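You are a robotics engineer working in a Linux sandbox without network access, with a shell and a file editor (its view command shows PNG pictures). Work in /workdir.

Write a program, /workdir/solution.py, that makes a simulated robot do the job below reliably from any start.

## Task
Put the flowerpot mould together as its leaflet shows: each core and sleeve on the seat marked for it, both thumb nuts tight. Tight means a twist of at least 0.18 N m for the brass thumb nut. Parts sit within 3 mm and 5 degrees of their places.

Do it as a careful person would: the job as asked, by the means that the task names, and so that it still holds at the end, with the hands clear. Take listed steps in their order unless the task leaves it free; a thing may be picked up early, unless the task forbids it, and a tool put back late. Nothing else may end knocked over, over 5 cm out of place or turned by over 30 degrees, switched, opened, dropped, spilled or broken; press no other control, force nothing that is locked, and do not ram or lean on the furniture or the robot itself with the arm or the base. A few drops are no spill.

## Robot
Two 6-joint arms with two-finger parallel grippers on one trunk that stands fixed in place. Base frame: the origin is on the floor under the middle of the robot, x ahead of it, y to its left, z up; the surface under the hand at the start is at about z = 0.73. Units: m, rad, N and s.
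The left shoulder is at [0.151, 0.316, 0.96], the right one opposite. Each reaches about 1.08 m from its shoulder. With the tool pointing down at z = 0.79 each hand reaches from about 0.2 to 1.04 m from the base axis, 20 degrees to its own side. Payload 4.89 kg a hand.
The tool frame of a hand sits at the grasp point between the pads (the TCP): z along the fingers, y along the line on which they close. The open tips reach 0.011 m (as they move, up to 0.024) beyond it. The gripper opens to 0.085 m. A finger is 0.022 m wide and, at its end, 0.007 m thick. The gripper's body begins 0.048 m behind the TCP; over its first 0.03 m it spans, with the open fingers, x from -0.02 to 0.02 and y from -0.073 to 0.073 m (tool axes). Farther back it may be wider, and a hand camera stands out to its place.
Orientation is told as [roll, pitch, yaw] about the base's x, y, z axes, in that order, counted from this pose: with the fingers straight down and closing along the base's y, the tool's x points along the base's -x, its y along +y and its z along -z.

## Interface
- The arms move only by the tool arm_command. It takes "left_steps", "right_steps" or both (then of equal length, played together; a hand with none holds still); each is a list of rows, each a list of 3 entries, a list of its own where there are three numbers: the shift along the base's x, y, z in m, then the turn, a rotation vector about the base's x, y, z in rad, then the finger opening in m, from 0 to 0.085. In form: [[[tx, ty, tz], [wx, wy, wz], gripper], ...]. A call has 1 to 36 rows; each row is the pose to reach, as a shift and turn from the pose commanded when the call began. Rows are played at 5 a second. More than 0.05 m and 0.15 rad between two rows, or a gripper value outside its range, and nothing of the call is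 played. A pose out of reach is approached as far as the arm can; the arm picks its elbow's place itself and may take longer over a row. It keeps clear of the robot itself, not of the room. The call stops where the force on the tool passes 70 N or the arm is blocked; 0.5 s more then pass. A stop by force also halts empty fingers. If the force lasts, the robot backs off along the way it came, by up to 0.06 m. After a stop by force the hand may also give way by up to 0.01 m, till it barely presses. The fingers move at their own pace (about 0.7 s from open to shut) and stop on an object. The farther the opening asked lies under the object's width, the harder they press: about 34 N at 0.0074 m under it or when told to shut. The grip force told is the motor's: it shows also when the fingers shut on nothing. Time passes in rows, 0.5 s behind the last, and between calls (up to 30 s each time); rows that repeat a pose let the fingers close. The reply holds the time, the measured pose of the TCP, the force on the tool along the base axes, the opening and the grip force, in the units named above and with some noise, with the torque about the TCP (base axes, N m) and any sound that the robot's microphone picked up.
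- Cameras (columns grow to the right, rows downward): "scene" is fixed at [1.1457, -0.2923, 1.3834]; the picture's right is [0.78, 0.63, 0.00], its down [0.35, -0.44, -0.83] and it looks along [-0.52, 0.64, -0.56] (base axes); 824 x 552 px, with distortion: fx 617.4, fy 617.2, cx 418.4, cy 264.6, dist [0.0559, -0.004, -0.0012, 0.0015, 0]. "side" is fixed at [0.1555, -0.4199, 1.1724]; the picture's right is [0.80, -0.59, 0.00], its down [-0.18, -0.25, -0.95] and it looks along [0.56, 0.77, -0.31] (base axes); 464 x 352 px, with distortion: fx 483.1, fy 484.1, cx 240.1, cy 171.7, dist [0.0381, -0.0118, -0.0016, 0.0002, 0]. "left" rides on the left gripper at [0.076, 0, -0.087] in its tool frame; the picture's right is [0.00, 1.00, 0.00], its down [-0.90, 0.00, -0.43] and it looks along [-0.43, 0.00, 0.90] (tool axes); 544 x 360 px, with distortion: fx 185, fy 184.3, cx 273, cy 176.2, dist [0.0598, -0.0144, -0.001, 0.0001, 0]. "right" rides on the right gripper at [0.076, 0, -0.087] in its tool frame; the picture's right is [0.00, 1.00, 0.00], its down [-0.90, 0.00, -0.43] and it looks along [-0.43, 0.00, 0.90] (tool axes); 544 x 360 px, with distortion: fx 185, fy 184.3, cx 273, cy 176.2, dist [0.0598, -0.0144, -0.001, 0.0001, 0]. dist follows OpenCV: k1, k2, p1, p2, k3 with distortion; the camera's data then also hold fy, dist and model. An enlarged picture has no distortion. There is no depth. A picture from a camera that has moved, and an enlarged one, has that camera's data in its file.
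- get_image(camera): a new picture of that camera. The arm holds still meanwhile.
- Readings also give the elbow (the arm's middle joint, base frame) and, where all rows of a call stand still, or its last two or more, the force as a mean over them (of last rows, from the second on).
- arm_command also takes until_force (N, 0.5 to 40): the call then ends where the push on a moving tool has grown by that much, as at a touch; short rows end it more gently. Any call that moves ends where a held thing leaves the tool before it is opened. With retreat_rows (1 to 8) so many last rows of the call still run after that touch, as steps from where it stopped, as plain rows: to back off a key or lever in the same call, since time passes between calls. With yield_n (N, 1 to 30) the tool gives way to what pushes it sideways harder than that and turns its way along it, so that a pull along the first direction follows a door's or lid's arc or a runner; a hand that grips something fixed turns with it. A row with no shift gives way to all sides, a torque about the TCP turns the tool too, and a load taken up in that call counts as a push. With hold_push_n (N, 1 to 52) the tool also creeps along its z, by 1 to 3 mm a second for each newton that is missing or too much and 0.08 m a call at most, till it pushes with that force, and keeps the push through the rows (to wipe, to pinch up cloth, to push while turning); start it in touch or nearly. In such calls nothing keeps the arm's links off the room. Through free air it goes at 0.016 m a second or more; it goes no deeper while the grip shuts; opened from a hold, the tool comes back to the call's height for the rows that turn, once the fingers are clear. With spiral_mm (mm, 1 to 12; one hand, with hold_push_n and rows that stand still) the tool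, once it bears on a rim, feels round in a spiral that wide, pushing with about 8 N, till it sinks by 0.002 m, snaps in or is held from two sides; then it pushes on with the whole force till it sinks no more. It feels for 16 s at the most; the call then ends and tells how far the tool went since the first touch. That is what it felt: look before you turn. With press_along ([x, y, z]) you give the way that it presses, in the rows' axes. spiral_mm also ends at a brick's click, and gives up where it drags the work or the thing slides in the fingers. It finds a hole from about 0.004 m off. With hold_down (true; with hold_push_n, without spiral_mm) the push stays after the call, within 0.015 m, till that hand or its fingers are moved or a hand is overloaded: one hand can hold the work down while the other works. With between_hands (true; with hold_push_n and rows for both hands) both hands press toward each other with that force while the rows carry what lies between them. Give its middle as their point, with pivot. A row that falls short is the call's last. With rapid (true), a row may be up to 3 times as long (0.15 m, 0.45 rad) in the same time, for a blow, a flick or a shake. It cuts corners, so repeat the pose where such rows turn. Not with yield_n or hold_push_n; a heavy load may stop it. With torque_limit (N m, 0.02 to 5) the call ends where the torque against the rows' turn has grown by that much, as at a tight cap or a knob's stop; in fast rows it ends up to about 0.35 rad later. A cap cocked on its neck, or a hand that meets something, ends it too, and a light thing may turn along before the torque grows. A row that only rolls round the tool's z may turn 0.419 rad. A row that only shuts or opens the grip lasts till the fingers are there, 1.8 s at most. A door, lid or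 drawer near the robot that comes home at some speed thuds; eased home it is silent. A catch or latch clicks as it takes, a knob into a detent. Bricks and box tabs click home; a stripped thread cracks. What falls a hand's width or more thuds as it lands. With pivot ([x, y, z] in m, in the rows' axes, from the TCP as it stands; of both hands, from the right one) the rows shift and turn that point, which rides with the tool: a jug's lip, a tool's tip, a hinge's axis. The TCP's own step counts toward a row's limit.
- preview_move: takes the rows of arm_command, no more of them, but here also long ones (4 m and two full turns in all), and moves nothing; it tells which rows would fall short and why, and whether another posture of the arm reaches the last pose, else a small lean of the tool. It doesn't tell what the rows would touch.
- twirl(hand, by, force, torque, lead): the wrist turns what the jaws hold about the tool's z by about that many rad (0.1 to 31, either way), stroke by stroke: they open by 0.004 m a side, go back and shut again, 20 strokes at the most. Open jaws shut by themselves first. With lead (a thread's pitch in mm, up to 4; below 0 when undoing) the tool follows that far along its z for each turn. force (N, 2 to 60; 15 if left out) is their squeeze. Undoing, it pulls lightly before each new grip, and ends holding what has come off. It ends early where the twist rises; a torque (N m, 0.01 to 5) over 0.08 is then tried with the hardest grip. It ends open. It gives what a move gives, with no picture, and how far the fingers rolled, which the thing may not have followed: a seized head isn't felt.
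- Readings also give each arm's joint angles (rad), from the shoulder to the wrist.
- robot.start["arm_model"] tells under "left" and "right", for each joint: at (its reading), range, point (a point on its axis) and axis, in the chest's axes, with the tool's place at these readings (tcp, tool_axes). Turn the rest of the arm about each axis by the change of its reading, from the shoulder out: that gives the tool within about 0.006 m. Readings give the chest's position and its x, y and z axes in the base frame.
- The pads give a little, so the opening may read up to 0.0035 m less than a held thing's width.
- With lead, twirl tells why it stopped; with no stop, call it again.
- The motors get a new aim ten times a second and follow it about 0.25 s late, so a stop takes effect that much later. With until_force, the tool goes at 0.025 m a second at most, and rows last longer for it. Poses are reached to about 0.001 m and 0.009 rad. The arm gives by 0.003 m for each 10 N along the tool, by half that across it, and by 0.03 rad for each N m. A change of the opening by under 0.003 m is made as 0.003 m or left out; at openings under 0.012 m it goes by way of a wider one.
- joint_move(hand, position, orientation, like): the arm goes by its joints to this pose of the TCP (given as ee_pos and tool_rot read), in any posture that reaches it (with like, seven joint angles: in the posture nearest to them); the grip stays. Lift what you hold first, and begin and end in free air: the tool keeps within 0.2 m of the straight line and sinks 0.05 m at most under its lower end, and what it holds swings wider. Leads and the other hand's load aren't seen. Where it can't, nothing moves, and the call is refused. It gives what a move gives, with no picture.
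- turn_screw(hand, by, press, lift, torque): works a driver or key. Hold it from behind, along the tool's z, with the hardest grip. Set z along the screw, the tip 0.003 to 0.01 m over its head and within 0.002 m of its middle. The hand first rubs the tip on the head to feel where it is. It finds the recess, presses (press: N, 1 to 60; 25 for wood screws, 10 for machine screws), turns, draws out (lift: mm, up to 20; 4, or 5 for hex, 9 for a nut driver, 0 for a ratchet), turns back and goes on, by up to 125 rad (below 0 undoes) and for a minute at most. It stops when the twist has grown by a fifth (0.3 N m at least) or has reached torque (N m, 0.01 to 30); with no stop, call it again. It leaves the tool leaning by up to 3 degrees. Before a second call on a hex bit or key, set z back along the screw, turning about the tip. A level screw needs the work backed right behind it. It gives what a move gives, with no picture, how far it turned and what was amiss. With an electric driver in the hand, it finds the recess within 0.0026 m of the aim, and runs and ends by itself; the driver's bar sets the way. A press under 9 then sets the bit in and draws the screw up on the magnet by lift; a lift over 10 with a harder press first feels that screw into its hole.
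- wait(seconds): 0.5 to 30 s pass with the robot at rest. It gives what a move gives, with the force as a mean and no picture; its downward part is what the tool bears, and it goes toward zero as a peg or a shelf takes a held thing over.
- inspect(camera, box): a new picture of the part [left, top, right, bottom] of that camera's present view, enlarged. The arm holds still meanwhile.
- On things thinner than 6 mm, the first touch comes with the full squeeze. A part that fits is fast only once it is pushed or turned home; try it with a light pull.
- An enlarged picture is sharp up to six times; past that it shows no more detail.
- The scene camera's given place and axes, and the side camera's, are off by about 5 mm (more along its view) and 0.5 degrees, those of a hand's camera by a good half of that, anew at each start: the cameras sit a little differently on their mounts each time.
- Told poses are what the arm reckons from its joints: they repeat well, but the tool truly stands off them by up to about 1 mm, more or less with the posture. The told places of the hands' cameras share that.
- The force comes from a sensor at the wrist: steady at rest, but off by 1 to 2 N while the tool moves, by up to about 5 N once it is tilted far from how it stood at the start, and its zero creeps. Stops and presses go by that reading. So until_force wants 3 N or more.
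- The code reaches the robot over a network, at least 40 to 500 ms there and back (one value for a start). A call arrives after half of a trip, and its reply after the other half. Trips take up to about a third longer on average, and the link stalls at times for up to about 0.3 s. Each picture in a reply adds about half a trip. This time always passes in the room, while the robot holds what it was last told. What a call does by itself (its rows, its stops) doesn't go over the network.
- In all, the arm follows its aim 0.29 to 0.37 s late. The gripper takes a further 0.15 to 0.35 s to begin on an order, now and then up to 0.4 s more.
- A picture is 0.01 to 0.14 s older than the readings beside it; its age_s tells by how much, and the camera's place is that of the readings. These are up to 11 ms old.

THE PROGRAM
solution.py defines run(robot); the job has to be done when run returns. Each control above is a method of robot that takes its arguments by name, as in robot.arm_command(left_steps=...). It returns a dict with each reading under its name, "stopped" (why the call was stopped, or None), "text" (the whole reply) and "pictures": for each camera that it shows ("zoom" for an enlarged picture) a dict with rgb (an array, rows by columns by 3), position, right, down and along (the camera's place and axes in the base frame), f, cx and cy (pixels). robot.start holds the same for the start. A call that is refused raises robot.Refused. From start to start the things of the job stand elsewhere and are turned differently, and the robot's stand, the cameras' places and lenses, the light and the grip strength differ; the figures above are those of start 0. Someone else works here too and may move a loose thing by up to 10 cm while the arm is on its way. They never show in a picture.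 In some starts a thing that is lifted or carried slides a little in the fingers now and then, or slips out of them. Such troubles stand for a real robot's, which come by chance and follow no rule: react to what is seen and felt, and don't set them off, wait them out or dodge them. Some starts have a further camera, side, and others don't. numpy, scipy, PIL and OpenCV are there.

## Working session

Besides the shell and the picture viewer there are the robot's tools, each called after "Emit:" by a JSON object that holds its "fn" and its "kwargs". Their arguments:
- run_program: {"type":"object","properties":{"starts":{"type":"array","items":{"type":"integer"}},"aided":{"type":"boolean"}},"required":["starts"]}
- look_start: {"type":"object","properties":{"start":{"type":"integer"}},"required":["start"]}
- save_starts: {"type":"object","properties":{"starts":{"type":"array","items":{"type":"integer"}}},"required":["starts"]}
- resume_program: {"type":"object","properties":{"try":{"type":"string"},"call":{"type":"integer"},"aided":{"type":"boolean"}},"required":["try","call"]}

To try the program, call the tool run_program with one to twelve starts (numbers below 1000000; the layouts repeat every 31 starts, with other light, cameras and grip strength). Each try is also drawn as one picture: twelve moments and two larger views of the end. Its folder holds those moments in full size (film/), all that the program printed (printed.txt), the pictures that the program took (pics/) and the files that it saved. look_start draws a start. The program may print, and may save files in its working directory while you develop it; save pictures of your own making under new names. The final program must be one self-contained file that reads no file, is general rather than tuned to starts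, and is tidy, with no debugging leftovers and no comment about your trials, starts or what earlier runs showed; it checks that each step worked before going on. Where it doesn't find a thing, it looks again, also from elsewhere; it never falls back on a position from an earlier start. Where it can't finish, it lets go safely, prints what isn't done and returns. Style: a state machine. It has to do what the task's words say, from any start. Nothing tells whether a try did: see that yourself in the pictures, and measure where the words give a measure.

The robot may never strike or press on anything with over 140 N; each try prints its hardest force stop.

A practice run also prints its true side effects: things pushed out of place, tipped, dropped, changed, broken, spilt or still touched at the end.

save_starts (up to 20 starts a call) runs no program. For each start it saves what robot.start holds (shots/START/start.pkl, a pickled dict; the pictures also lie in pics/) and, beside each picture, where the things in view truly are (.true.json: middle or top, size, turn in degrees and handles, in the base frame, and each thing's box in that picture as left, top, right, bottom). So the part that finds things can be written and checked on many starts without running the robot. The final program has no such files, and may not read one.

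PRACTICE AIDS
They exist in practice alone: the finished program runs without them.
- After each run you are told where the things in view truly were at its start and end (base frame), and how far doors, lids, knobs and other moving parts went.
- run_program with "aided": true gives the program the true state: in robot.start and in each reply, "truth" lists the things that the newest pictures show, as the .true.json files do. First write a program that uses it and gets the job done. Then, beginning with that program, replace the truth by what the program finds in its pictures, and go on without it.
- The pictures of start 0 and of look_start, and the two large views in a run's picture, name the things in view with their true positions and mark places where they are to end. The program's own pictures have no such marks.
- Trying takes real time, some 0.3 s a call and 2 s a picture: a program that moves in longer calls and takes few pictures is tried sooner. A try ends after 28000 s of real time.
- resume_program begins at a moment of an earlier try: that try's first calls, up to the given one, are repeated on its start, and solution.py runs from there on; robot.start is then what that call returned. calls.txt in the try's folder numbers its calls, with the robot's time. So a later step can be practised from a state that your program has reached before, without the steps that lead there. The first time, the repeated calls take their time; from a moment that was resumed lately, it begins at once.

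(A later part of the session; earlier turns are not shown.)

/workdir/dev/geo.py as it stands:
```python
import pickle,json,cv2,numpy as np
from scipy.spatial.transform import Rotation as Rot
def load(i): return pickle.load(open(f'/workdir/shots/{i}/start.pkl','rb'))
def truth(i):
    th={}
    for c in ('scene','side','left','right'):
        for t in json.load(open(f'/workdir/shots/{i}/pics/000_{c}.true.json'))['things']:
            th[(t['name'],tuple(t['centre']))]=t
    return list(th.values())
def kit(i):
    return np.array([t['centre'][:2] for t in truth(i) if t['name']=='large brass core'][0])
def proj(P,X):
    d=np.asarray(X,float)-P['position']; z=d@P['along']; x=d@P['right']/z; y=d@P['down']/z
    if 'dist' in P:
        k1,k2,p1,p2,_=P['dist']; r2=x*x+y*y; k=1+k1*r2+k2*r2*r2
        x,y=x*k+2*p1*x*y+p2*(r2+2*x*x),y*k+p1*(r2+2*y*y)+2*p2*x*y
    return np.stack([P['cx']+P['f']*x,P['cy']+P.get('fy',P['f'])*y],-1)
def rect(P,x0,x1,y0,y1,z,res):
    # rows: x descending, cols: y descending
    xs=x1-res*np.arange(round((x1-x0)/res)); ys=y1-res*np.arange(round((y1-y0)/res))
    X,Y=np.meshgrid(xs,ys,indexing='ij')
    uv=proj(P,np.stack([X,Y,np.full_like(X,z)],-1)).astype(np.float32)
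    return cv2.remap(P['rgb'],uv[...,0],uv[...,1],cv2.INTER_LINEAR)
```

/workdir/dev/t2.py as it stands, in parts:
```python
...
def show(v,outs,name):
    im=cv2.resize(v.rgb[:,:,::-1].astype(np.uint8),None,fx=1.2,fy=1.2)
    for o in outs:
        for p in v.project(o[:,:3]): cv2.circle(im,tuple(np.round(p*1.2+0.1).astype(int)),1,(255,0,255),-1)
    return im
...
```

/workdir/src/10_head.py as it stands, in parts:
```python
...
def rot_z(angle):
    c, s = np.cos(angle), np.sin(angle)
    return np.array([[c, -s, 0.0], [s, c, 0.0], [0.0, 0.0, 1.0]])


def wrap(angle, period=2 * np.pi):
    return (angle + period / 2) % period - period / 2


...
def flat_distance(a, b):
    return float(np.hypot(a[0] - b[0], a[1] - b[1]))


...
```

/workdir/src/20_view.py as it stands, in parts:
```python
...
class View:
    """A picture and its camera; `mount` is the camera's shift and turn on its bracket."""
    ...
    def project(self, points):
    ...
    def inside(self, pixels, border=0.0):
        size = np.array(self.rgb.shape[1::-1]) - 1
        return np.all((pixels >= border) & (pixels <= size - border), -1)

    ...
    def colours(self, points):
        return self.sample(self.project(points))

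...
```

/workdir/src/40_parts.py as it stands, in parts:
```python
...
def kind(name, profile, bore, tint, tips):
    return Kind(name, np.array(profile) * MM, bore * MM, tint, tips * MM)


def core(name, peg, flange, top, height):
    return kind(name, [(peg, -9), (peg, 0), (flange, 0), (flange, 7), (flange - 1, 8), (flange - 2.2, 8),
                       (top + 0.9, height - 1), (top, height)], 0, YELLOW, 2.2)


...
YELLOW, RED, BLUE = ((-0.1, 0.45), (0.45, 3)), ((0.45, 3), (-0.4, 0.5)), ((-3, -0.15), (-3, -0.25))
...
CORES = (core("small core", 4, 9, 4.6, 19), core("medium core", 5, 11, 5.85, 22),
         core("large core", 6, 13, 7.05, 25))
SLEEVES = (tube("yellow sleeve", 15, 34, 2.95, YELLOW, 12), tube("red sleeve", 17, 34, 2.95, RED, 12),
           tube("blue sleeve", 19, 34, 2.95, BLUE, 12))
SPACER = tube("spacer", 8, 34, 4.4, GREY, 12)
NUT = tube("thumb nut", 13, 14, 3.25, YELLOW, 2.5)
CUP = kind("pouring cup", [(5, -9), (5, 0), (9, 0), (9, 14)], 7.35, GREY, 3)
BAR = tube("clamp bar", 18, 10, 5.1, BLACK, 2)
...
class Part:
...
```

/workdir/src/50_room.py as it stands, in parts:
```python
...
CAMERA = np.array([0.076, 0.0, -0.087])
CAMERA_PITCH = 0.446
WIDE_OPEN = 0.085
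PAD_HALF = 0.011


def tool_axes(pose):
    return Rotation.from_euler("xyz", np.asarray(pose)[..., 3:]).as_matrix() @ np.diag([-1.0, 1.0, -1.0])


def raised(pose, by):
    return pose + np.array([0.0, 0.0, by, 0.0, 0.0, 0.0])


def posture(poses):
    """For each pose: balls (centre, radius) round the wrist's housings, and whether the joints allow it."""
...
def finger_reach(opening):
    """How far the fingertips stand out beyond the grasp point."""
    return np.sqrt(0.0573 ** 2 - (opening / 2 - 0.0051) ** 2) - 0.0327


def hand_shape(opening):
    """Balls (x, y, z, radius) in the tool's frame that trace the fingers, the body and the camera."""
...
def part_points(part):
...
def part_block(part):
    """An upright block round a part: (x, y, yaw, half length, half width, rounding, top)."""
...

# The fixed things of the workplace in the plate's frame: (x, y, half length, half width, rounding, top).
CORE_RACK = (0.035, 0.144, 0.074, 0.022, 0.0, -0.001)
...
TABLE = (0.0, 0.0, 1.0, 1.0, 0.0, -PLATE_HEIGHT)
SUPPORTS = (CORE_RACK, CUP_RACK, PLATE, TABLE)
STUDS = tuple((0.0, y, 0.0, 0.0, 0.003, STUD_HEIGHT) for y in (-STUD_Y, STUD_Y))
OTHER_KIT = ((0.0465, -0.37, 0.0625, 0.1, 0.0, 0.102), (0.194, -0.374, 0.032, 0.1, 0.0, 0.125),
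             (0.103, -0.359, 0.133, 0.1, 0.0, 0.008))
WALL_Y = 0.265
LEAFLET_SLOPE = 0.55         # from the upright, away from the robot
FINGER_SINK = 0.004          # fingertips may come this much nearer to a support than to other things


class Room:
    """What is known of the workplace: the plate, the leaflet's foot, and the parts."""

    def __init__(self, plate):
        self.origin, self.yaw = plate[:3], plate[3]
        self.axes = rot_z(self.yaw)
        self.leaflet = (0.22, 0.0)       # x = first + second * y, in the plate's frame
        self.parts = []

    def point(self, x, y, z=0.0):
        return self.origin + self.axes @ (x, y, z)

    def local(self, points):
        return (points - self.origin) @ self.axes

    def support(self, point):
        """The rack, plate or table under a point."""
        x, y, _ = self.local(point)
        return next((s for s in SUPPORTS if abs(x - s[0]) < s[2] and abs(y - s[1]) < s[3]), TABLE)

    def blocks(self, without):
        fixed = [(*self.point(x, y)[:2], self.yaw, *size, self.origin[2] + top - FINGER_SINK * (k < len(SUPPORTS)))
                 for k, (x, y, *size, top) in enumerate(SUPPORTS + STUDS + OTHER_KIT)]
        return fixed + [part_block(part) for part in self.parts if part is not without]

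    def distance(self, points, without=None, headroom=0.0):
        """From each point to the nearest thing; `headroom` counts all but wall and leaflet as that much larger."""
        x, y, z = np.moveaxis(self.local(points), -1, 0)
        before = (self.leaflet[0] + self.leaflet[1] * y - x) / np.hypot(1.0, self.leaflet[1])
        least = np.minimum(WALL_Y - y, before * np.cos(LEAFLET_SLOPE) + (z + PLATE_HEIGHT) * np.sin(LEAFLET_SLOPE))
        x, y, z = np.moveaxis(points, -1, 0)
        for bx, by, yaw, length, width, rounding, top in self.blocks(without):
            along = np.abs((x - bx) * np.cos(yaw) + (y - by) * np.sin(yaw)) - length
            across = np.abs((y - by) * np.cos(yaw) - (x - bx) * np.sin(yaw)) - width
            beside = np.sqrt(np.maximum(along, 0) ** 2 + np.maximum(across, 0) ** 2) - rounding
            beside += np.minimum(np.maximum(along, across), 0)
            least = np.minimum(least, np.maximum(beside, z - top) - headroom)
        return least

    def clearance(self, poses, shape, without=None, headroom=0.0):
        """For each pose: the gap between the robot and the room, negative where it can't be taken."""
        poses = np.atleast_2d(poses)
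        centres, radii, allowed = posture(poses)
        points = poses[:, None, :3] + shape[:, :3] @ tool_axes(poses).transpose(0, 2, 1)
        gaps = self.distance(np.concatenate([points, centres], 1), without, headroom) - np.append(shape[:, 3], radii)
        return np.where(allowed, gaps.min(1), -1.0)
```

View /workdir/dev/m.png

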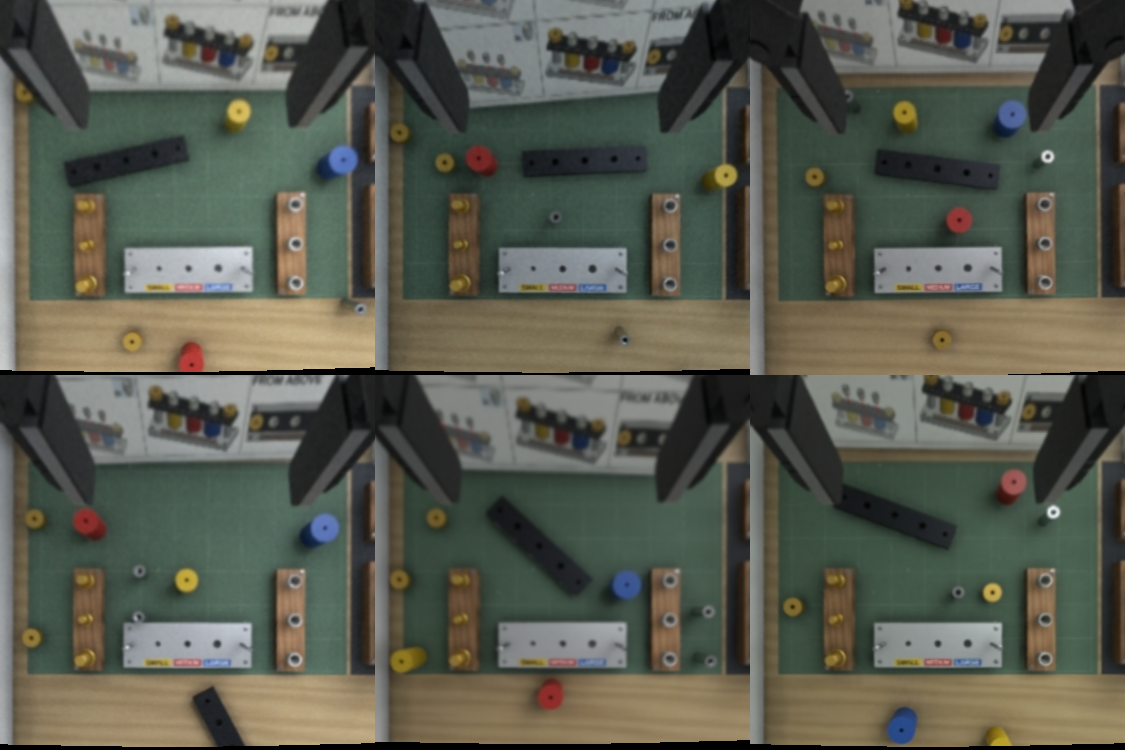

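```bash
cd /workdir && python3 - <<'EOF'
import re
s=open('src/50_room.py').read()
s=s.replace('''def tool_axes(pose):
    return Rotation.from_euler("xyz", np.asarray(pose)[..., 3:]).as_matrix() @ np.diag([-1.0, 1.0, -1.0])
''','''def tool_axes(pose):
    return Rotation.from_euler("xyz", np.asarray(pose)[..., 3:]).as_matrix() @ FINGERS_DOWN
''').replace('PAD_HALF = 0.011\n','PAD_HALF = 0.011\nFINGERS_DOWN = np.diag([-1.0, 1.0, -1.0])\n')
s=s[:s.index('FINGER_SINK =')]+'''

class Room:
    """What is known of the workplace: the plate, the leaflet's foot, and the parts."""

    def __init__(self, plate):
        self.origin, self.yaw = plate[:3], plate[3]
        self.axes = rot_z(self.yaw)
        self.table = self.origin[2] - PLATE_HEIGHT
        self.leaflet = (0.22, 0.0)       # x = first + second * y, in the plate's frame
        self.parts = []

    def point(self, x, y, z=0.0):
        return self.origin + self.axes @ (x, y, z)

    def local(self, points):
        return (points - self.origin) @ self.axes

    def support(self, point):
        """The rack, plate or table under a point."""
        x, y, _ = self.local(point)
        return next((s for s in SUPPORTS if abs(x - s[0]) < s[2] and abs(y - s[1]) < s[3]), TABLE)

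    def distance(self, points, without=None, floor=0.0, headroom=0.0):
        """From each point to the nearest thing that stands out above `floor`.

        All but the wall and the leaflet count as larger by `headroom`.
        """
        x, y, z = np.moveaxis(self.local(points), -1, 0)
        before = (self.leaflet[0] + self.leaflet[1] * y - x) / np.hypot(1.0, self.leaflet[1])
        least = np.minimum(WALL_Y - y, before * np.cos(LEAFLET_SLOPE) + (z + PLATE_HEIGHT) * np.sin(LEAFLET_SLOPE))
        blocks = [(*self.point(x, y)[:2], self.yaw, *size, self.origin[2] + top)
                  for x, y, *size, top in SUPPORTS + STUDS + OTHER_KIT]
        for block in blocks + [part_block(part) for part in self.parts if part is not without]:
            if block[-1] > floor + 2 * MM:
                least = np.minimum(least, np.maximum(beside(block, points), points[..., 2] - block[-1]) - headroom)
        return least

    def clearance(self, poses, shape, **options):
        """For each pose: the gap between the robot and the room, negative where it can't be taken."""
        centres, radii, allowed = posture(poses)
        points = poses[:, None, :3] + shape[:, :3] @ tool_axes(poses).transpose(0, 2, 1)
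        gaps = self.distance(np.concatenate([points, centres], 1), **options) - np.append(shape[:, 3], radii)
        return np.where(allowed, gaps.min(1), -1.0)
'''
s=s.replace('''# The fixed things of''','''def beside(block, points):
    """The level distance of points from a block's side, negative inside."""
    x, y, yaw, length, width, rounding, _ = block
    x, y = points[..., 0] - x, points[..., 1] - y
    along = np.abs(x * np.cos(yaw) + y * np.sin(yaw)) - length
    across = np.abs(y * np.cos(yaw) - x * np.sin(yaw)) - width
    outside = np.sqrt(np.maximum(along, 0) ** 2 + np.maximum(across, 0) ** 2)
    return outside + np.minimum(np.maximum(along, across), 0) - rounding


# The fixed things of''')
s+='''

def measure_leaflet(view, room):
    """The line along which the pale leaflet stands on the table, as Room keeps it; None if it doesn't show."""
    offsets, slopes = np.meshgrid(np.arange(0.19, 0.36, 2 * MM), np.arange(-0.3, 0.31, 0.02), indexing="ij")
    y = np.linspace(-0.12, 0.12, 25)
    x = offsets[..., None] + slopes[..., None] * y
    before, behind = (view.colours(np.stack(np.broadcast_arrays(x + shift, y, -PLATE_HEIGHT), -1) @ room.axes.T
                                   + room.origin)[..., 2] for shift in (-3 * MM, 3 * MM))
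    step = np.log((behind + 10) / (before + 10))
    score = np.median(step, -1) + 0.2 * step.mean(-1)
    best = np.unravel_index(np.argmax(score), score.shape)
    return (offsets[best], slopes[best]) if score[best] > 0.2 else None
'''
open('src/50_room.py','w').write(s)
s=open('src/40_parts.py').read()
s=s.replace("0, YELLOW, 2.2)","0, YELLOW, 1.5)")
open('src/40_parts.py','w').write(s)
EOF
cat > src/60_plan.py <<'EOF'


# ---------------------------------------------------------------- planning
# A grip is a part as it lies in the tool's frame.

LEANS = (0.0, 0.12, -0.12, 0.22, -0.22, 0.32, -0.32, 0.45, -0.45, 0.6, -0.6, 0.72, 0.84)
YAWS = np.arange(-16, 17) * np.pi / 12
GRIP_PLAY = (0.016, 0.009)       # how much wider than a part the fingers come down over it
RELEASE_PLAY = 0.008
LEAST_GAP, GOOD_GAP = 2.5 * MM, 10 * MM
HEADROOM = 0.012


def in_tool(part, pose):
    axes = tool_axes(pose)
    return replace(part, origin=axes.T @ (part.origin - pose[:3]), axes=axes.T @ part.axes)


def in_base(grip, pose):
    axes = tool_axes(pose)
    return replace(grip, origin=axes @ grip.origin + pose[:3], axes=axes @ grip.axes)


def upright_grip(sort, lean, offset=0.0):
    """A standing part between the fingertips, nearer to their lower corner the more the hand leans."""
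    axes = tool_axes([0, 0, 0, 0, lean, 0]).T
    corner = -np.clip(0.03 * lean, -6 * MM, 6 * MM)
    height = sort.tips + (PAD_HALF - abs(corner)) * abs(np.sin(lean))
    return Part(sort, (corner, 0.0, finger_reach(2 * sort.radius)) - axes @ (offset, 0.0, height), axes)


def standing_poses(grip, origin, yaw):
    """The poses that stand a gripped part on `origin`; the bar lies along `yaw`, round parts anyhow."""
    roll, lean, own_yaw = Rotation.from_matrix(grip.axes.T @ FINGERS_DOWN).as_euler("xyz")
    yaws = own_yaw + yaw + np.arange(-3, 4) * np.pi if grip.kind is BAR else yaw + YAWS
    poses = np.array([(0.0, 0.0, 0.0, roll, lean, each) for each in yaws])
    poses[:, :3] = origin - tool_axes(poses) @ grip.origin
    return poses


def tightness(gaps):
    """The cost of a narrow gap; endless where it is too narrow."""
    return np.where(gaps < LEAST_GAP, np.inf, 3 * np.maximum(1 - gaps / GOOD_GAP, 0) ** 2)


def plan_setting(room, grip, origin, yaw, now, without=None):
    """The best pose for standing a gripped part on `origin`, and its cost."""
    poses = standing_poses(grip, origin, yaw)
    shape = hand_shape(2 * grip.kind.radius + RELEASE_PLAY)
    costs = (tightness(room.clearance(poses, shape, without=without, floor=origin[2]))
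             + 0.05 * np.abs(poses[:, 5] - now[5]) + 0.3 * np.abs(np.cos(poses[:, 5] - room.yaw)))
    return poses[np.argmin(costs)], costs.min()


def fits_seat(grip):
    """Whether a part can go on its seat in this grip; a nut has to lie along the tool to be turned."""
    if grip.kind is NUT:
        return grip.axes[2, 2] < -np.cos(0.06)
    return grip.kind is not BAR or abs(grip.origin @ grip.axes[:, 0]) < 0.035


def plan_grasp(room, part, seat, now):
    """The best pose and opening for taking a part, or None; grips that suit its seat come first."""
    sort, best, least = part.kind, None, np.inf
    offsets = (0.0, 0.025, -0.025, 0.05, -0.05, 0.065, -0.065) if sort is BAR else (0.0,)
    for lean in LEANS:
        for offset in offsets:
            grip = upright_grip(sort, lean, offset)
            cost = 2 * abs(lean) + 15 * abs(offset)
            if cost >= least:
                continue
            setting = plan_setting(room, grip, seat, room.yaw + np.pi / 2, now, part)[1] if fits_seat(grip) else np.inf
            cost += setting if sort.peg else min(setting, 3.0)
            poses = standing_poses(grip, part.origin, part.yaw if sort is BAR else room.yaw)
            for narrow, play in enumerate(GRIP_PLAY):
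                opening = 2 * sort.radius + play
                costs = (cost + 0.5 * narrow + 0.05 * np.abs(poses[:, 5] - now[5]) + tightness(
                    room.clearance(poses, hand_shape(opening), without=part, floor=part.origin[2])))
                if costs.min() < least:
                    best, least = (poses[np.argmin(costs)], opening), costs.min()
    return best


def plan_parking(room, grip, now):
    """A pose that stands a gripped part on a free spot of the table, or None."""
    yaws = np.arange(6) * np.pi / 6 if grip.kind is BAR else [room.yaw]
    spots = [Part(grip.kind, room.point(x, y, -PLATE_HEIGHT), rot_z(yaw))
             for x in np.arange(-0.16, 0.2, 0.02) for y in np.arange(-0.12, 0.09, 0.02) for yaw in yaws]
    free = room.distance(np.array([part_points(spot) for spot in spots]), floor=room.table).min(1)
    costs = [flat_distance(spot.origin, now) - 10 * min(gap, 0.045) for spot, gap in zip(spots, free)]
    for k in np.argsort(costs)[:40]:
        pose, cost = plan_setting(room, grip, spots[k].origin, spots[k].yaw, now)
        if free[k] > GOOD_GAP and cost < 1.0:
            return pose
    return None


def viewing_pose(point, distance, lean, yaw, above=0.3):
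    """The pose that has a point `above` rad over the middle of the picture, clear of the fingers."""
    sight = np.array([np.sin(above - CAMERA_PITCH), 0.0, np.cos(above - CAMERA_PITCH)])
    pose = np.array([0.0, 0.0, 0.0, 0.0, lean, yaw])
    pose[:3] = point - tool_axes(pose) @ (CAMERA + distance * sight)
    return pose


def plan_look(room, point, distance, now, choice=0):
    """A clear pose for looking steeply down on a point; each `choice` looks from another side."""
    sides = []
    for yaw in room.yaw + np.arange(-2, 3) * np.pi / 2:
        poses = np.array([viewing_pose(point, distance * more, lean, yaw)
                          for more in (1.0, 1.3) for lean in (0.1, 0.3, -0.1, 0.5, -0.3)])
        clear = np.flatnonzero(room.clearance(poses, hand_shape(WIDE_OPEN)) > GOOD_GAP)
        if len(clear):
            sides.append((0.15 * clear[0] + 0.15 * abs(yaw - now[5]), poses[clear[0]]))
    sides.sort(key=lambda side: side[0])
    return sides[choice % len(sides)][1] if sides else None


def poses_between(a, b, step, turn_step):
    """Evenly spaced poses after `a`, up to `b`."""
    count = int(max(np.linalg.norm((b - a)[:3]) / step, np.abs((b - a)[3:]).sum() / turn_step)) + 1
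    return a + (b - a) * (np.arange(1, count + 1) / count)[:, None]


def plan_route(room, start, goal, shape):
    """The corners of the lowest clear way: straight if it can be, else up, across and down."""
    def is_clear(corners):
        poses = np.vstack([poses_between(a, b, 0.015, 0.1) for a, b in zip(corners[:-1], corners[1:])])
        return room.clearance(np.vstack([corners[0], poses]), shape, headroom=HEADROOM).min() > needed

    def with_turn(position, turned):
        return np.append(position[:3], turned[3:])

    needed = min(LEAST_GAP, *(room.clearance(np.array([start, goal]), shape, floor=np.inf) - 1 * MM))
    if is_clear([start, goal]):
        return [goal]
    for height in np.arange(max(start[2], goal[2]), room.table + 0.4, 0.015):
        a, b = raised(start, height - start[2]), raised(goal, height - goal[2])
        hub = np.append(room.point(0.03, -0.02)[:2], height)
        for vias in ([], [with_turn(b, a)], [with_turn(a, b)], [with_turn(hub, a), with_turn(hub, b)]):
            if is_clear([a, *vias, b]):
                return [a, *vias, b, goal]
    return None
EOF
cat > src/70_hand.py <<'EOF'


# ---------------------------------------------------------------- the hand

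GIVE = 0.3 * MM                  # per newton along the tool
SQUEEZE = 0.008                  # asked opening under a part's width, for the full grip


class Trouble(Exception):
    """A move that did not go as planned."""


class Hand:
    """The left hand: its last readings, its moves and its camera."""

    def __init__(self, robot):
        self.robot = robot
        self.note(robot.start)
        self.aim = self.pose                 # what the arm is taken to be commanded to
        self.asked = WIDE_OPEN
        self.mount = np.zeros(6)
        self.first_picture, self.first_pose = robot.start["pictures"]["left"], self.pose

    def note(self, reply):
        roll, lean, yaw = reply["left_tool_rot"]
        joints = reply["left_joint angles"]
        unwound = joints[-1] - joints[0]
        self.pose = np.array([*reply["left_ee_pos"], roll, lean, unwound + wrap(yaw - unwound)])
        self.opening = reply["left_opening"]
        self.force = np.array(reply["left_ft_force"])
        self.stopped = reply["stopped"]

    def follow(self, poses, **options):
        """Plays poses; tells whether it got through without a stop."""
        for piece in np.array_split(poses, -(-len(poses) // 20)):
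            turns = Rotation.from_matrix(tool_axes(piece) @ tool_axes(self.aim).T).as_rotvec()
            rows = [[shift.tolist(), spin.tolist(), self.asked]
                    for shift, spin in zip(piece[:, :3] - self.aim[:3], turns)]
            self.note(self.robot.arm_command(left_steps=rows + rows[-1:], **options))
            miss = self.pose - piece[-1]
            astray = self.stopped or np.abs(miss[:3]).max() > 1.5 * MM or np.abs(miss[3:]).max() > 0.012
            self.aim = self.pose if astray else piece[-1]
            if self.stopped:
                return False
        return True

    def go(self, goal, step=0.04, **options):
        return self.follow(poses_between(self.aim, goal, step, 0.14), **options)

    def move(self, goal, step=0.04):
        """A move through free air, which has to arrive."""
        if np.abs(goal - self.aim).max() > 0.2 * MM and not self.go(goal, step):
            raise Trouble(self.stopped)
        if np.linalg.norm((self.pose - goal)[:3]) > 0.008:
            raise Trouble("the arm fell short")

    def settle(self, goal):
        """Goes to a pose and works off the joints' stickiness."""
        self.move(goal)
        for _ in range(4):
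            miss = self.pose - goal
            if np.hypot(*miss[:2]) < 0.3 * MM:
                break
            self.aim = self.aim + miss * (0.6, 0.6, 0.0, 0.0, 0.0, 0.0)
            self.go(goal)

    def lower(self, goal, force, gently=()):
        """Goes down to a pose till something is touched, slowly near the heights `gently` over it."""
        heights = [self.aim[2] - goal[2]]
        while heights[-1] > 0:
            near = any(-2 * MM < heights[-1] - height < 6 * MM for height in gently)
            heights.append(max(heights[-1] - (1.2 * MM if near else 4 * MM), 0.0))
        return self.follow(np.array([raised(goal, height) for height in heights]), until_force=force)

    def set_opening(self, opening):
        self.asked = float(np.clip(opening, 0.0, WIDE_OPEN))
        self.follow(self.aim[None])

    def look(self, points):
        """An enlarged picture that just holds the points."""
        first = self.first_picture
        carried = tool_axes(self.pose) @ tool_axes(self.first_pose).T
        camera = {key: carried @ first[key] for key in ("right", "down", "along")}
        camera["position"] = self.pose[:3] + carried @ (first["position"] - self.first_pose[:3])
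        pixels = View({**first, **camera}, self.mount).project(points)
        low, high, size = pixels.min(0), pixels.max(0), np.array(first["rgb"].shape[1::-1])
        half = size / 2 * np.clip(np.max((high - low) / size), 1 / 6, 1)
        middle = np.clip((low + high) / 2, half, size - half)
        box = np.round(np.append(middle - half, middle + half)).astype(int).tolist()
        return View(self.robot.inspect(camera="left", box=box)["pictures"]["zoom"], self.mount)
EOF
cat > dev/t6.py <<'EOF'
import glob,pickle,time,sys
from geo import truth,kit
exec(''.join(open(f).read() for f in sorted(glob.glob('/workdir/src/[123456]*.py'))))
np.set_printoptions(suppress=True,linewidth=150,precision=3)
NM={'small brass core':CORES[0],'medium brass core':CORES[1],'large brass core':CORES[2],'yellow mould sleeve':SLEEVES[0],'red mould sleeve':SLEEVES[1],'blue mould sleeve':SLEEVES[2],'white pouring cup':CUP,'black clamp bar':BAR,'steel spacer':SPACER,'brass thumb nut':NUT}
STEPS=[(c,(0,y,0)) for c,y in zip(CORES,SEATS)]+[(c,(0,y,0)) for c,y in zip(SLEEVES,SEATS)]+[(SPACER,(0,y,0)) for y in (STUD_Y,-STUD_Y)]+[(BAR,(0,0,0.034))]+[(NUT,(0,y,0.044)) for y in (STUD_Y,-STUD_Y)]+[(CUP,(0,y,0.044)) for y in SEATS]
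for i in (map(int,sys.argv[1:]) if sys.argv[1:] else range(31)):
    k=kit(i); room=Room(np.array([k[0]+0.02,k[1]-0.145,0.744,0]))
    for t in truth(i):
        if t['name'] in NM:
            s=NM[t['name']]; room.parts.append(Part(s,np.r_[t['centre'][:2],0.743 if s.peg else 0.73],rot_z(np.radians(t['yaw']) if s is BAR else 0)))
    room.leaflet=(max(0.235,max(room.local(part_points(p))[:,0].max() for p in room.parts)+0.012),0)
    loose=list(room.parts); now=np.array([0.6,0.3,0.9,0,0,0]); out=[]; t0=time.time()
    for s,seat in STEPS:
        p=next(p for p in loose if p.kind is s); seat=room.point(*seat)
        look=plan_look(room,p.origin,0.22,now)
        if look is None: out.append(f'{s.name} NOLOOK')
        elif plan_route(room,now,look,hand_shape(WIDE_OPEN)) is None: out.append(f'{s.name} NOROUTE look')
        g=plan_grasp(room,p,seat,look if look is not None else now)
        loose.remove(p)
        if g is None: out.append(f'{s.name} NONE {room.local(p.origin)}'); room.parts.remove(p); continue
        pose,op=g; gap=room.clearance(pose[None],hand_shape(op),without=p,floor=p.origin[2])[0]
        if plan_route(room,look,raised(pose,0.06),hand_shape(op)) is None: out.append(f'{s.name} NOROUTE hover')
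        room.parts.remove(p)
        grip=in_tool(p,pose); sp,c=plan_setting(room,grip,seat,np.pi/2,pose)
        re=not fits_seat(grip) or c>3
        if re: sp=plan_parking(room,grip,pose)
        sh=np.vstack([hand_shape(2*s.radius),np.c_[part_points(grip),np.zeros(len(part_points(grip)))]])
        if sp is None: out.append('NOPARK')
        elif plan_route(room,pose,raised(sp,0.03),sh) is None: out.append(f'{s.name} NOROUTE carry')
        if (abs(pose[4])>0.01 and not s.peg) or abs(pose[4])>0.25 or gap<0.006 or re or c>0.8: out.append(f'{s.name[:8]} l{pose[4]:.2f} y{pose[5]:.1f} g{gap*1000:.0f} c{c:.1f}'+(' RE' if re else '')+(f' o{grip.origin@grip.axes[:,0]:.3f}' if s is BAR else ''))
        now=raised(sp,0.06) if sp is not None else now
        room.parts.append(Part(s,seat,rot_z(np.pi/2)))
    print(i,round(time.time()-t0),'; '.join(out),flush=True)
EOF
cd dev && (python3 t6.py $(seq 0 15) > /tmp/a.txt & python3 t6.py $(seq 16 30) > /tmp/b.txt; wait; cat /tmp/a.txt /tmp/b.txt)
```

```text
0 2 small co l0.45 y-0.8 g9 c0.0; medium c l0.32 y-1.6 g14 c0.0; large co l0.32 y-1.6 g16 c0.0; spacer l0.12 y-3.1 g11 c0.1; clamp ba l0.12 y-1.4 g16 c0.0 o0.001; thumb nu l0.84 y-2.1 g5 c0.0 RE
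1 2 medium core NOROUTE hover; spacer l0.45 y-1.6 g21 c0.4; thumb nu l-0.45 y1.6 g17 c0.0 RE
2 1 spacer l0.12 y-0.5 g8 c0.1; thumb nu l-0.22 y1.3 g9 c0.0 RE
3 2 small co l0.32 y-2.4 g9 c0.1; medium c l0.32 y-1.6 g17 c0.0; red slee l0.32 y-1.6 g17 c0.0; spacer l0.12 y-1.6 g13 c0.7; spacer l-0.22 y0.0 g3 c0.2; thumb nu l0.60 y-1.6 g12 c0.0 RE; thumb nu l0.60 y-1.6 g15 c0.0 RE
4 1 small co l0.32 y-2.4 g9 c0.0; medium c l0.32 y-1.6 g24 c0.0; red slee l-0.12 y-1.0 g8 c0.0; spacer l0.12 y-0.3 g7 c0.1
5 2 small co l0.32 y-2.4 g9 c0.0; medium c l0.32 y-1.6 g26 c0.0; yellow s l0.60 y-1.6 g17 c0.0; thumb nu l0.45 y-1.6 g18 c0.0 RE; thumb nu l0.72 y-1.6 g17 c0.0 RE
6 1 small co l0.32 y-2.4 g9 c0.0; medium c l0.32 y-1.6 g11 c0.0; red slee l0.45 y-1.8 g12 c0.0; spacer l0.12 y1.6 g8 c0.2; thumb nu l0.45 y-1.6 g13 c0.0 RE
7 1 small co l0.45 y-0.8 g9 c0.0; medium c l0.32 y-1.6 g14 c0.0; large co l0.32 y-1.6 g16 c0.0; yellow s l0.60 y-1.6 g21 c0.0; spacer l0.12 y-1.6 g11 c0.0; thumb nu l0.45 y-1.6 g10 c0.0 RE
8 1 small co l0.32 y-2.4 g9 c0.0; medium c l0.32 y-1.6 g24 c0.0; blue sle l-0.12 y-2.4 g7 c0.0; spacer l0.22 y0.0 g9 c0.2; thumb nu l0.45 y-1.6 g22 c0.0 RE
9 1 small co l0.32 y-0.8 g11 c0.0; thumb nu l0.60 y-1.6 g18 c0.0 RE
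10 2 small co l0.45 y-0.8 g9 c0.0; medium c l0.32 y-1.3 g12 c0.0; large co l0.32 y-1.6 g18 c0.0; yellow s l-0.12 y-1.3 g10 c0.0; red slee l0.22 y-1.0 g11 c0.0; thumb nu l0.45 y-1.3 g8 c0.0 RE; thumb nu l0.72 y-1.8 g10 c0.0 RE
11 1 small co l0.45 y-0.8 g9 c0.0; medium c l0.32 y-1.6 g18 c0.0; large co l0.32 y-1.6 g20 c0.0; thumb nu l0.22 y-0.8 g8 c0.0 RE
12 1 small co l0.32 y-2.4 g9 c0.0; medium c l0.32 y-1.6 g24 c0.0; red slee l0.60 y-1.6 g20 c0.0; blue sle l0.22 y1.6 g13 c0.0; thumb nu l0.00 y-0.8 g5 c0.0
13 1 small co l0.32 y-2.4 g9 c0.0; medium c l0.32 y-1.6 g19 c0.0; yellow s l0.60 y-1.6 g23 c0.0; red slee l0.45 y-1.6 g8 c0.0; thumb nu l0.12 y-0.8 g21 c0.0 RE
14 1 yellow s l-0.32 y1.0 g15 c0.0; blue sle l0.22 y1.6 g13 c0.1; spacer l-0.12 y1.6 g63 c0.0; spacer l0.12 y3.1 g8 c0.2; thumb nu l0.45 y-1.6 g13 c0.0 RE
15 1 small co l0.45 y-0.8 g9 c0.0; medium c l0.32 y-1.6 g15 c0.0; large co l0.32 y-1.6 g18 c0.0; blue sle l0.45 y-1.6 g16 c0.0; spacer l-0.22 y-1.6 g9 c0.1; thumb nu l0.22 y-1.6 g21 c0.0 RE
16 1 red slee l0.45 y-1.6 g20 c0.0
17 1 blue sle l-0.32 y0.8 g15 c0.0; thumb nu l0.45 y-1.6 g13 c0.0 RE; thumb nu l0.60 y-1.6 g13 c0.0 RE
18 2 medium core NOROUTE hover; yellow s l0.12 y3.1 g17 c0.1; spacer l0.60 y-1.6 g16 c1.1; thumb nu l0.45 y-2.1 g9 c0.0 RE
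19 2 red slee l-0.12 y-2.4 g6 c0.2; spacer l0.84 y0.0 g7 c0.2; clamp ba l0.84 y-1.4 g61 c0.0 o-0.013
20 2 small co l0.45 y-0.8 g9 c0.0; medium c l0.32 y-1.6 g18 c0.0; large co l0.32 y-1.6 g20 c0.0; yellow s l-0.12 y-1.3 g10 c0.0; red slee l0.12 y-1.3 g52 c0.0; blue sle l0.60 y-1.8 g9 c0.0; thumb nu l0.12 y-1.6 g18 c0.0 RE
21 2 small co l0.32 y-2.4 g9 c0.0; medium c l0.32 y-1.6 g26 c0.0; yellow s l0.60 y-1.6 g18 c0.0; spacer l-0.12 y-1.6 g11 c0.1; thumb nu l0.60 y-1.6 g11 c0.0 RE; thumb nu l0.22 y-1.0 g9 c0.0 RE
22 2 small co l0.45 y-0.8 g9 c0.0; medium c l0.32 y-1.6 g16 c0.0; large co l0.32 y-1.6 g20 c0.0; yellow s l0.45 y-1.6 g7 c0.0; blue sle l0.72 y-1.8 g13 c0.0; thumb nu l0.22 y-1.0 g10 c0.0 RE; thumb nu l0.60 y-1.8 g7 c0.0 RE
23 2 small co l0.32 y-2.4 g9 c0.0; medium c l0.32 y-1.6 g26 c0.0; thumb nu l0.12 y0.0 g3 c0.1 RE; thumb nu l0.32 y-1.3 g8 c0.0 RE
24 2 small co l0.45 y-0.8 g9 c0.0; medium c l0.32 y-1.6 g16 c0.0; large co l0.32 y-1.6 g20 c0.0; red slee l0.60 y-1.6 g9 c0.0; thumb nu l0.32 y1.6 g10 c0.2 RE; thumb nu l0.60 y-1.6 g13 c0.0 RE
25 2 clamp ba l0.00 y0.2 g10 c0.1 RE o-0.065; thumb nu l0.00 y3.1 g4 c0.1; thumb nu l0.45 y-1.6 g14 c0.0 RE
26 2 small co l0.32 y-0.8 g11 c0.0; yellow s l-0.22 y0.5 g9 c0.1; spacer l-0.12 y-1.0 g13 c0.2; thumb nu l0.22 y-1.6 g15 c0.0 RE; thumb nu l0.60 y-1.6 g10 c0.0 RE
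27 2 small co l0.45 y-0.8 g9 c0.0; medium c l0.32 y-1.6 g16 c0.0; large co l0.32 y-1.6 g16 c0.0; spacer l0.12 y-1.6 g16 c0.1; spacer l0.22 y-1.6 g5 c0.2; thumb nu l-0.12 y2.4 g11 c0.0 RE; thumb nu l0.60 y-1.6 g12 c0.0 RE
28 2 small co l0.45 y-0.8 g9 c0.0; medium c l0.32 y-1.6 g16 c0.0; large co l0.32 y-1.0 g10 c0.0; yellow s l0.45 y-1.8 g5 c0.0; red slee l0.45 y-1.6 g13 c0.0; blue sle l0.32 y-2.1 g9 c0.0; spacer l0.22 y0.0 g9 c0.1
29 1 small co l0.32 y-2.4 g9 c0.0; medium c l0.32 y-1.6 g19 c0.2; large co l0.32 y-1.6 g20 c0.0; spacer l-0.12 y0.0 g9 c0.1; spacer l-0.32 y1.3 g14 c0.6
30 1 small co l0.45 y-0.8 g9 c0.0; medium c l0.32 y-1.6 g15 c0.0; large co l0.32 y-1.6 g18 c0.0; yellow s l0.60 y-1.6 g19 c0.0; red slee l0.12 y-1.8 g8 c0.0; clamp ba l0.12 y-1.6 g16 c0.0 o0.001
```

```bash
cd /workdir/dev && sed -i "s/out.append(f'{s.name} NOROUTE hover')/out.append(f'{s.name} NOROUTE hover {look} {pose} {room.clearance(np.array([raised(pose,h) for h in (0,0.03,0.06,0.1,0.2)]),hand_shape(op),floor=9)}')/" t6.py && python3 t6.py 1
```

```text
1 2 medium core NOROUTE hover [0.507 0.55  0.855 0.    0.3   3.142] [ 0.588  0.551  0.77   0.    -0.12   1.309] [0.008 0.008 0.008 0.008 0.008]; spacer l0.45 y-1.6 g21 c0.4; thumb nu l-0.45 y1.6 g17 c0.0 RE
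```

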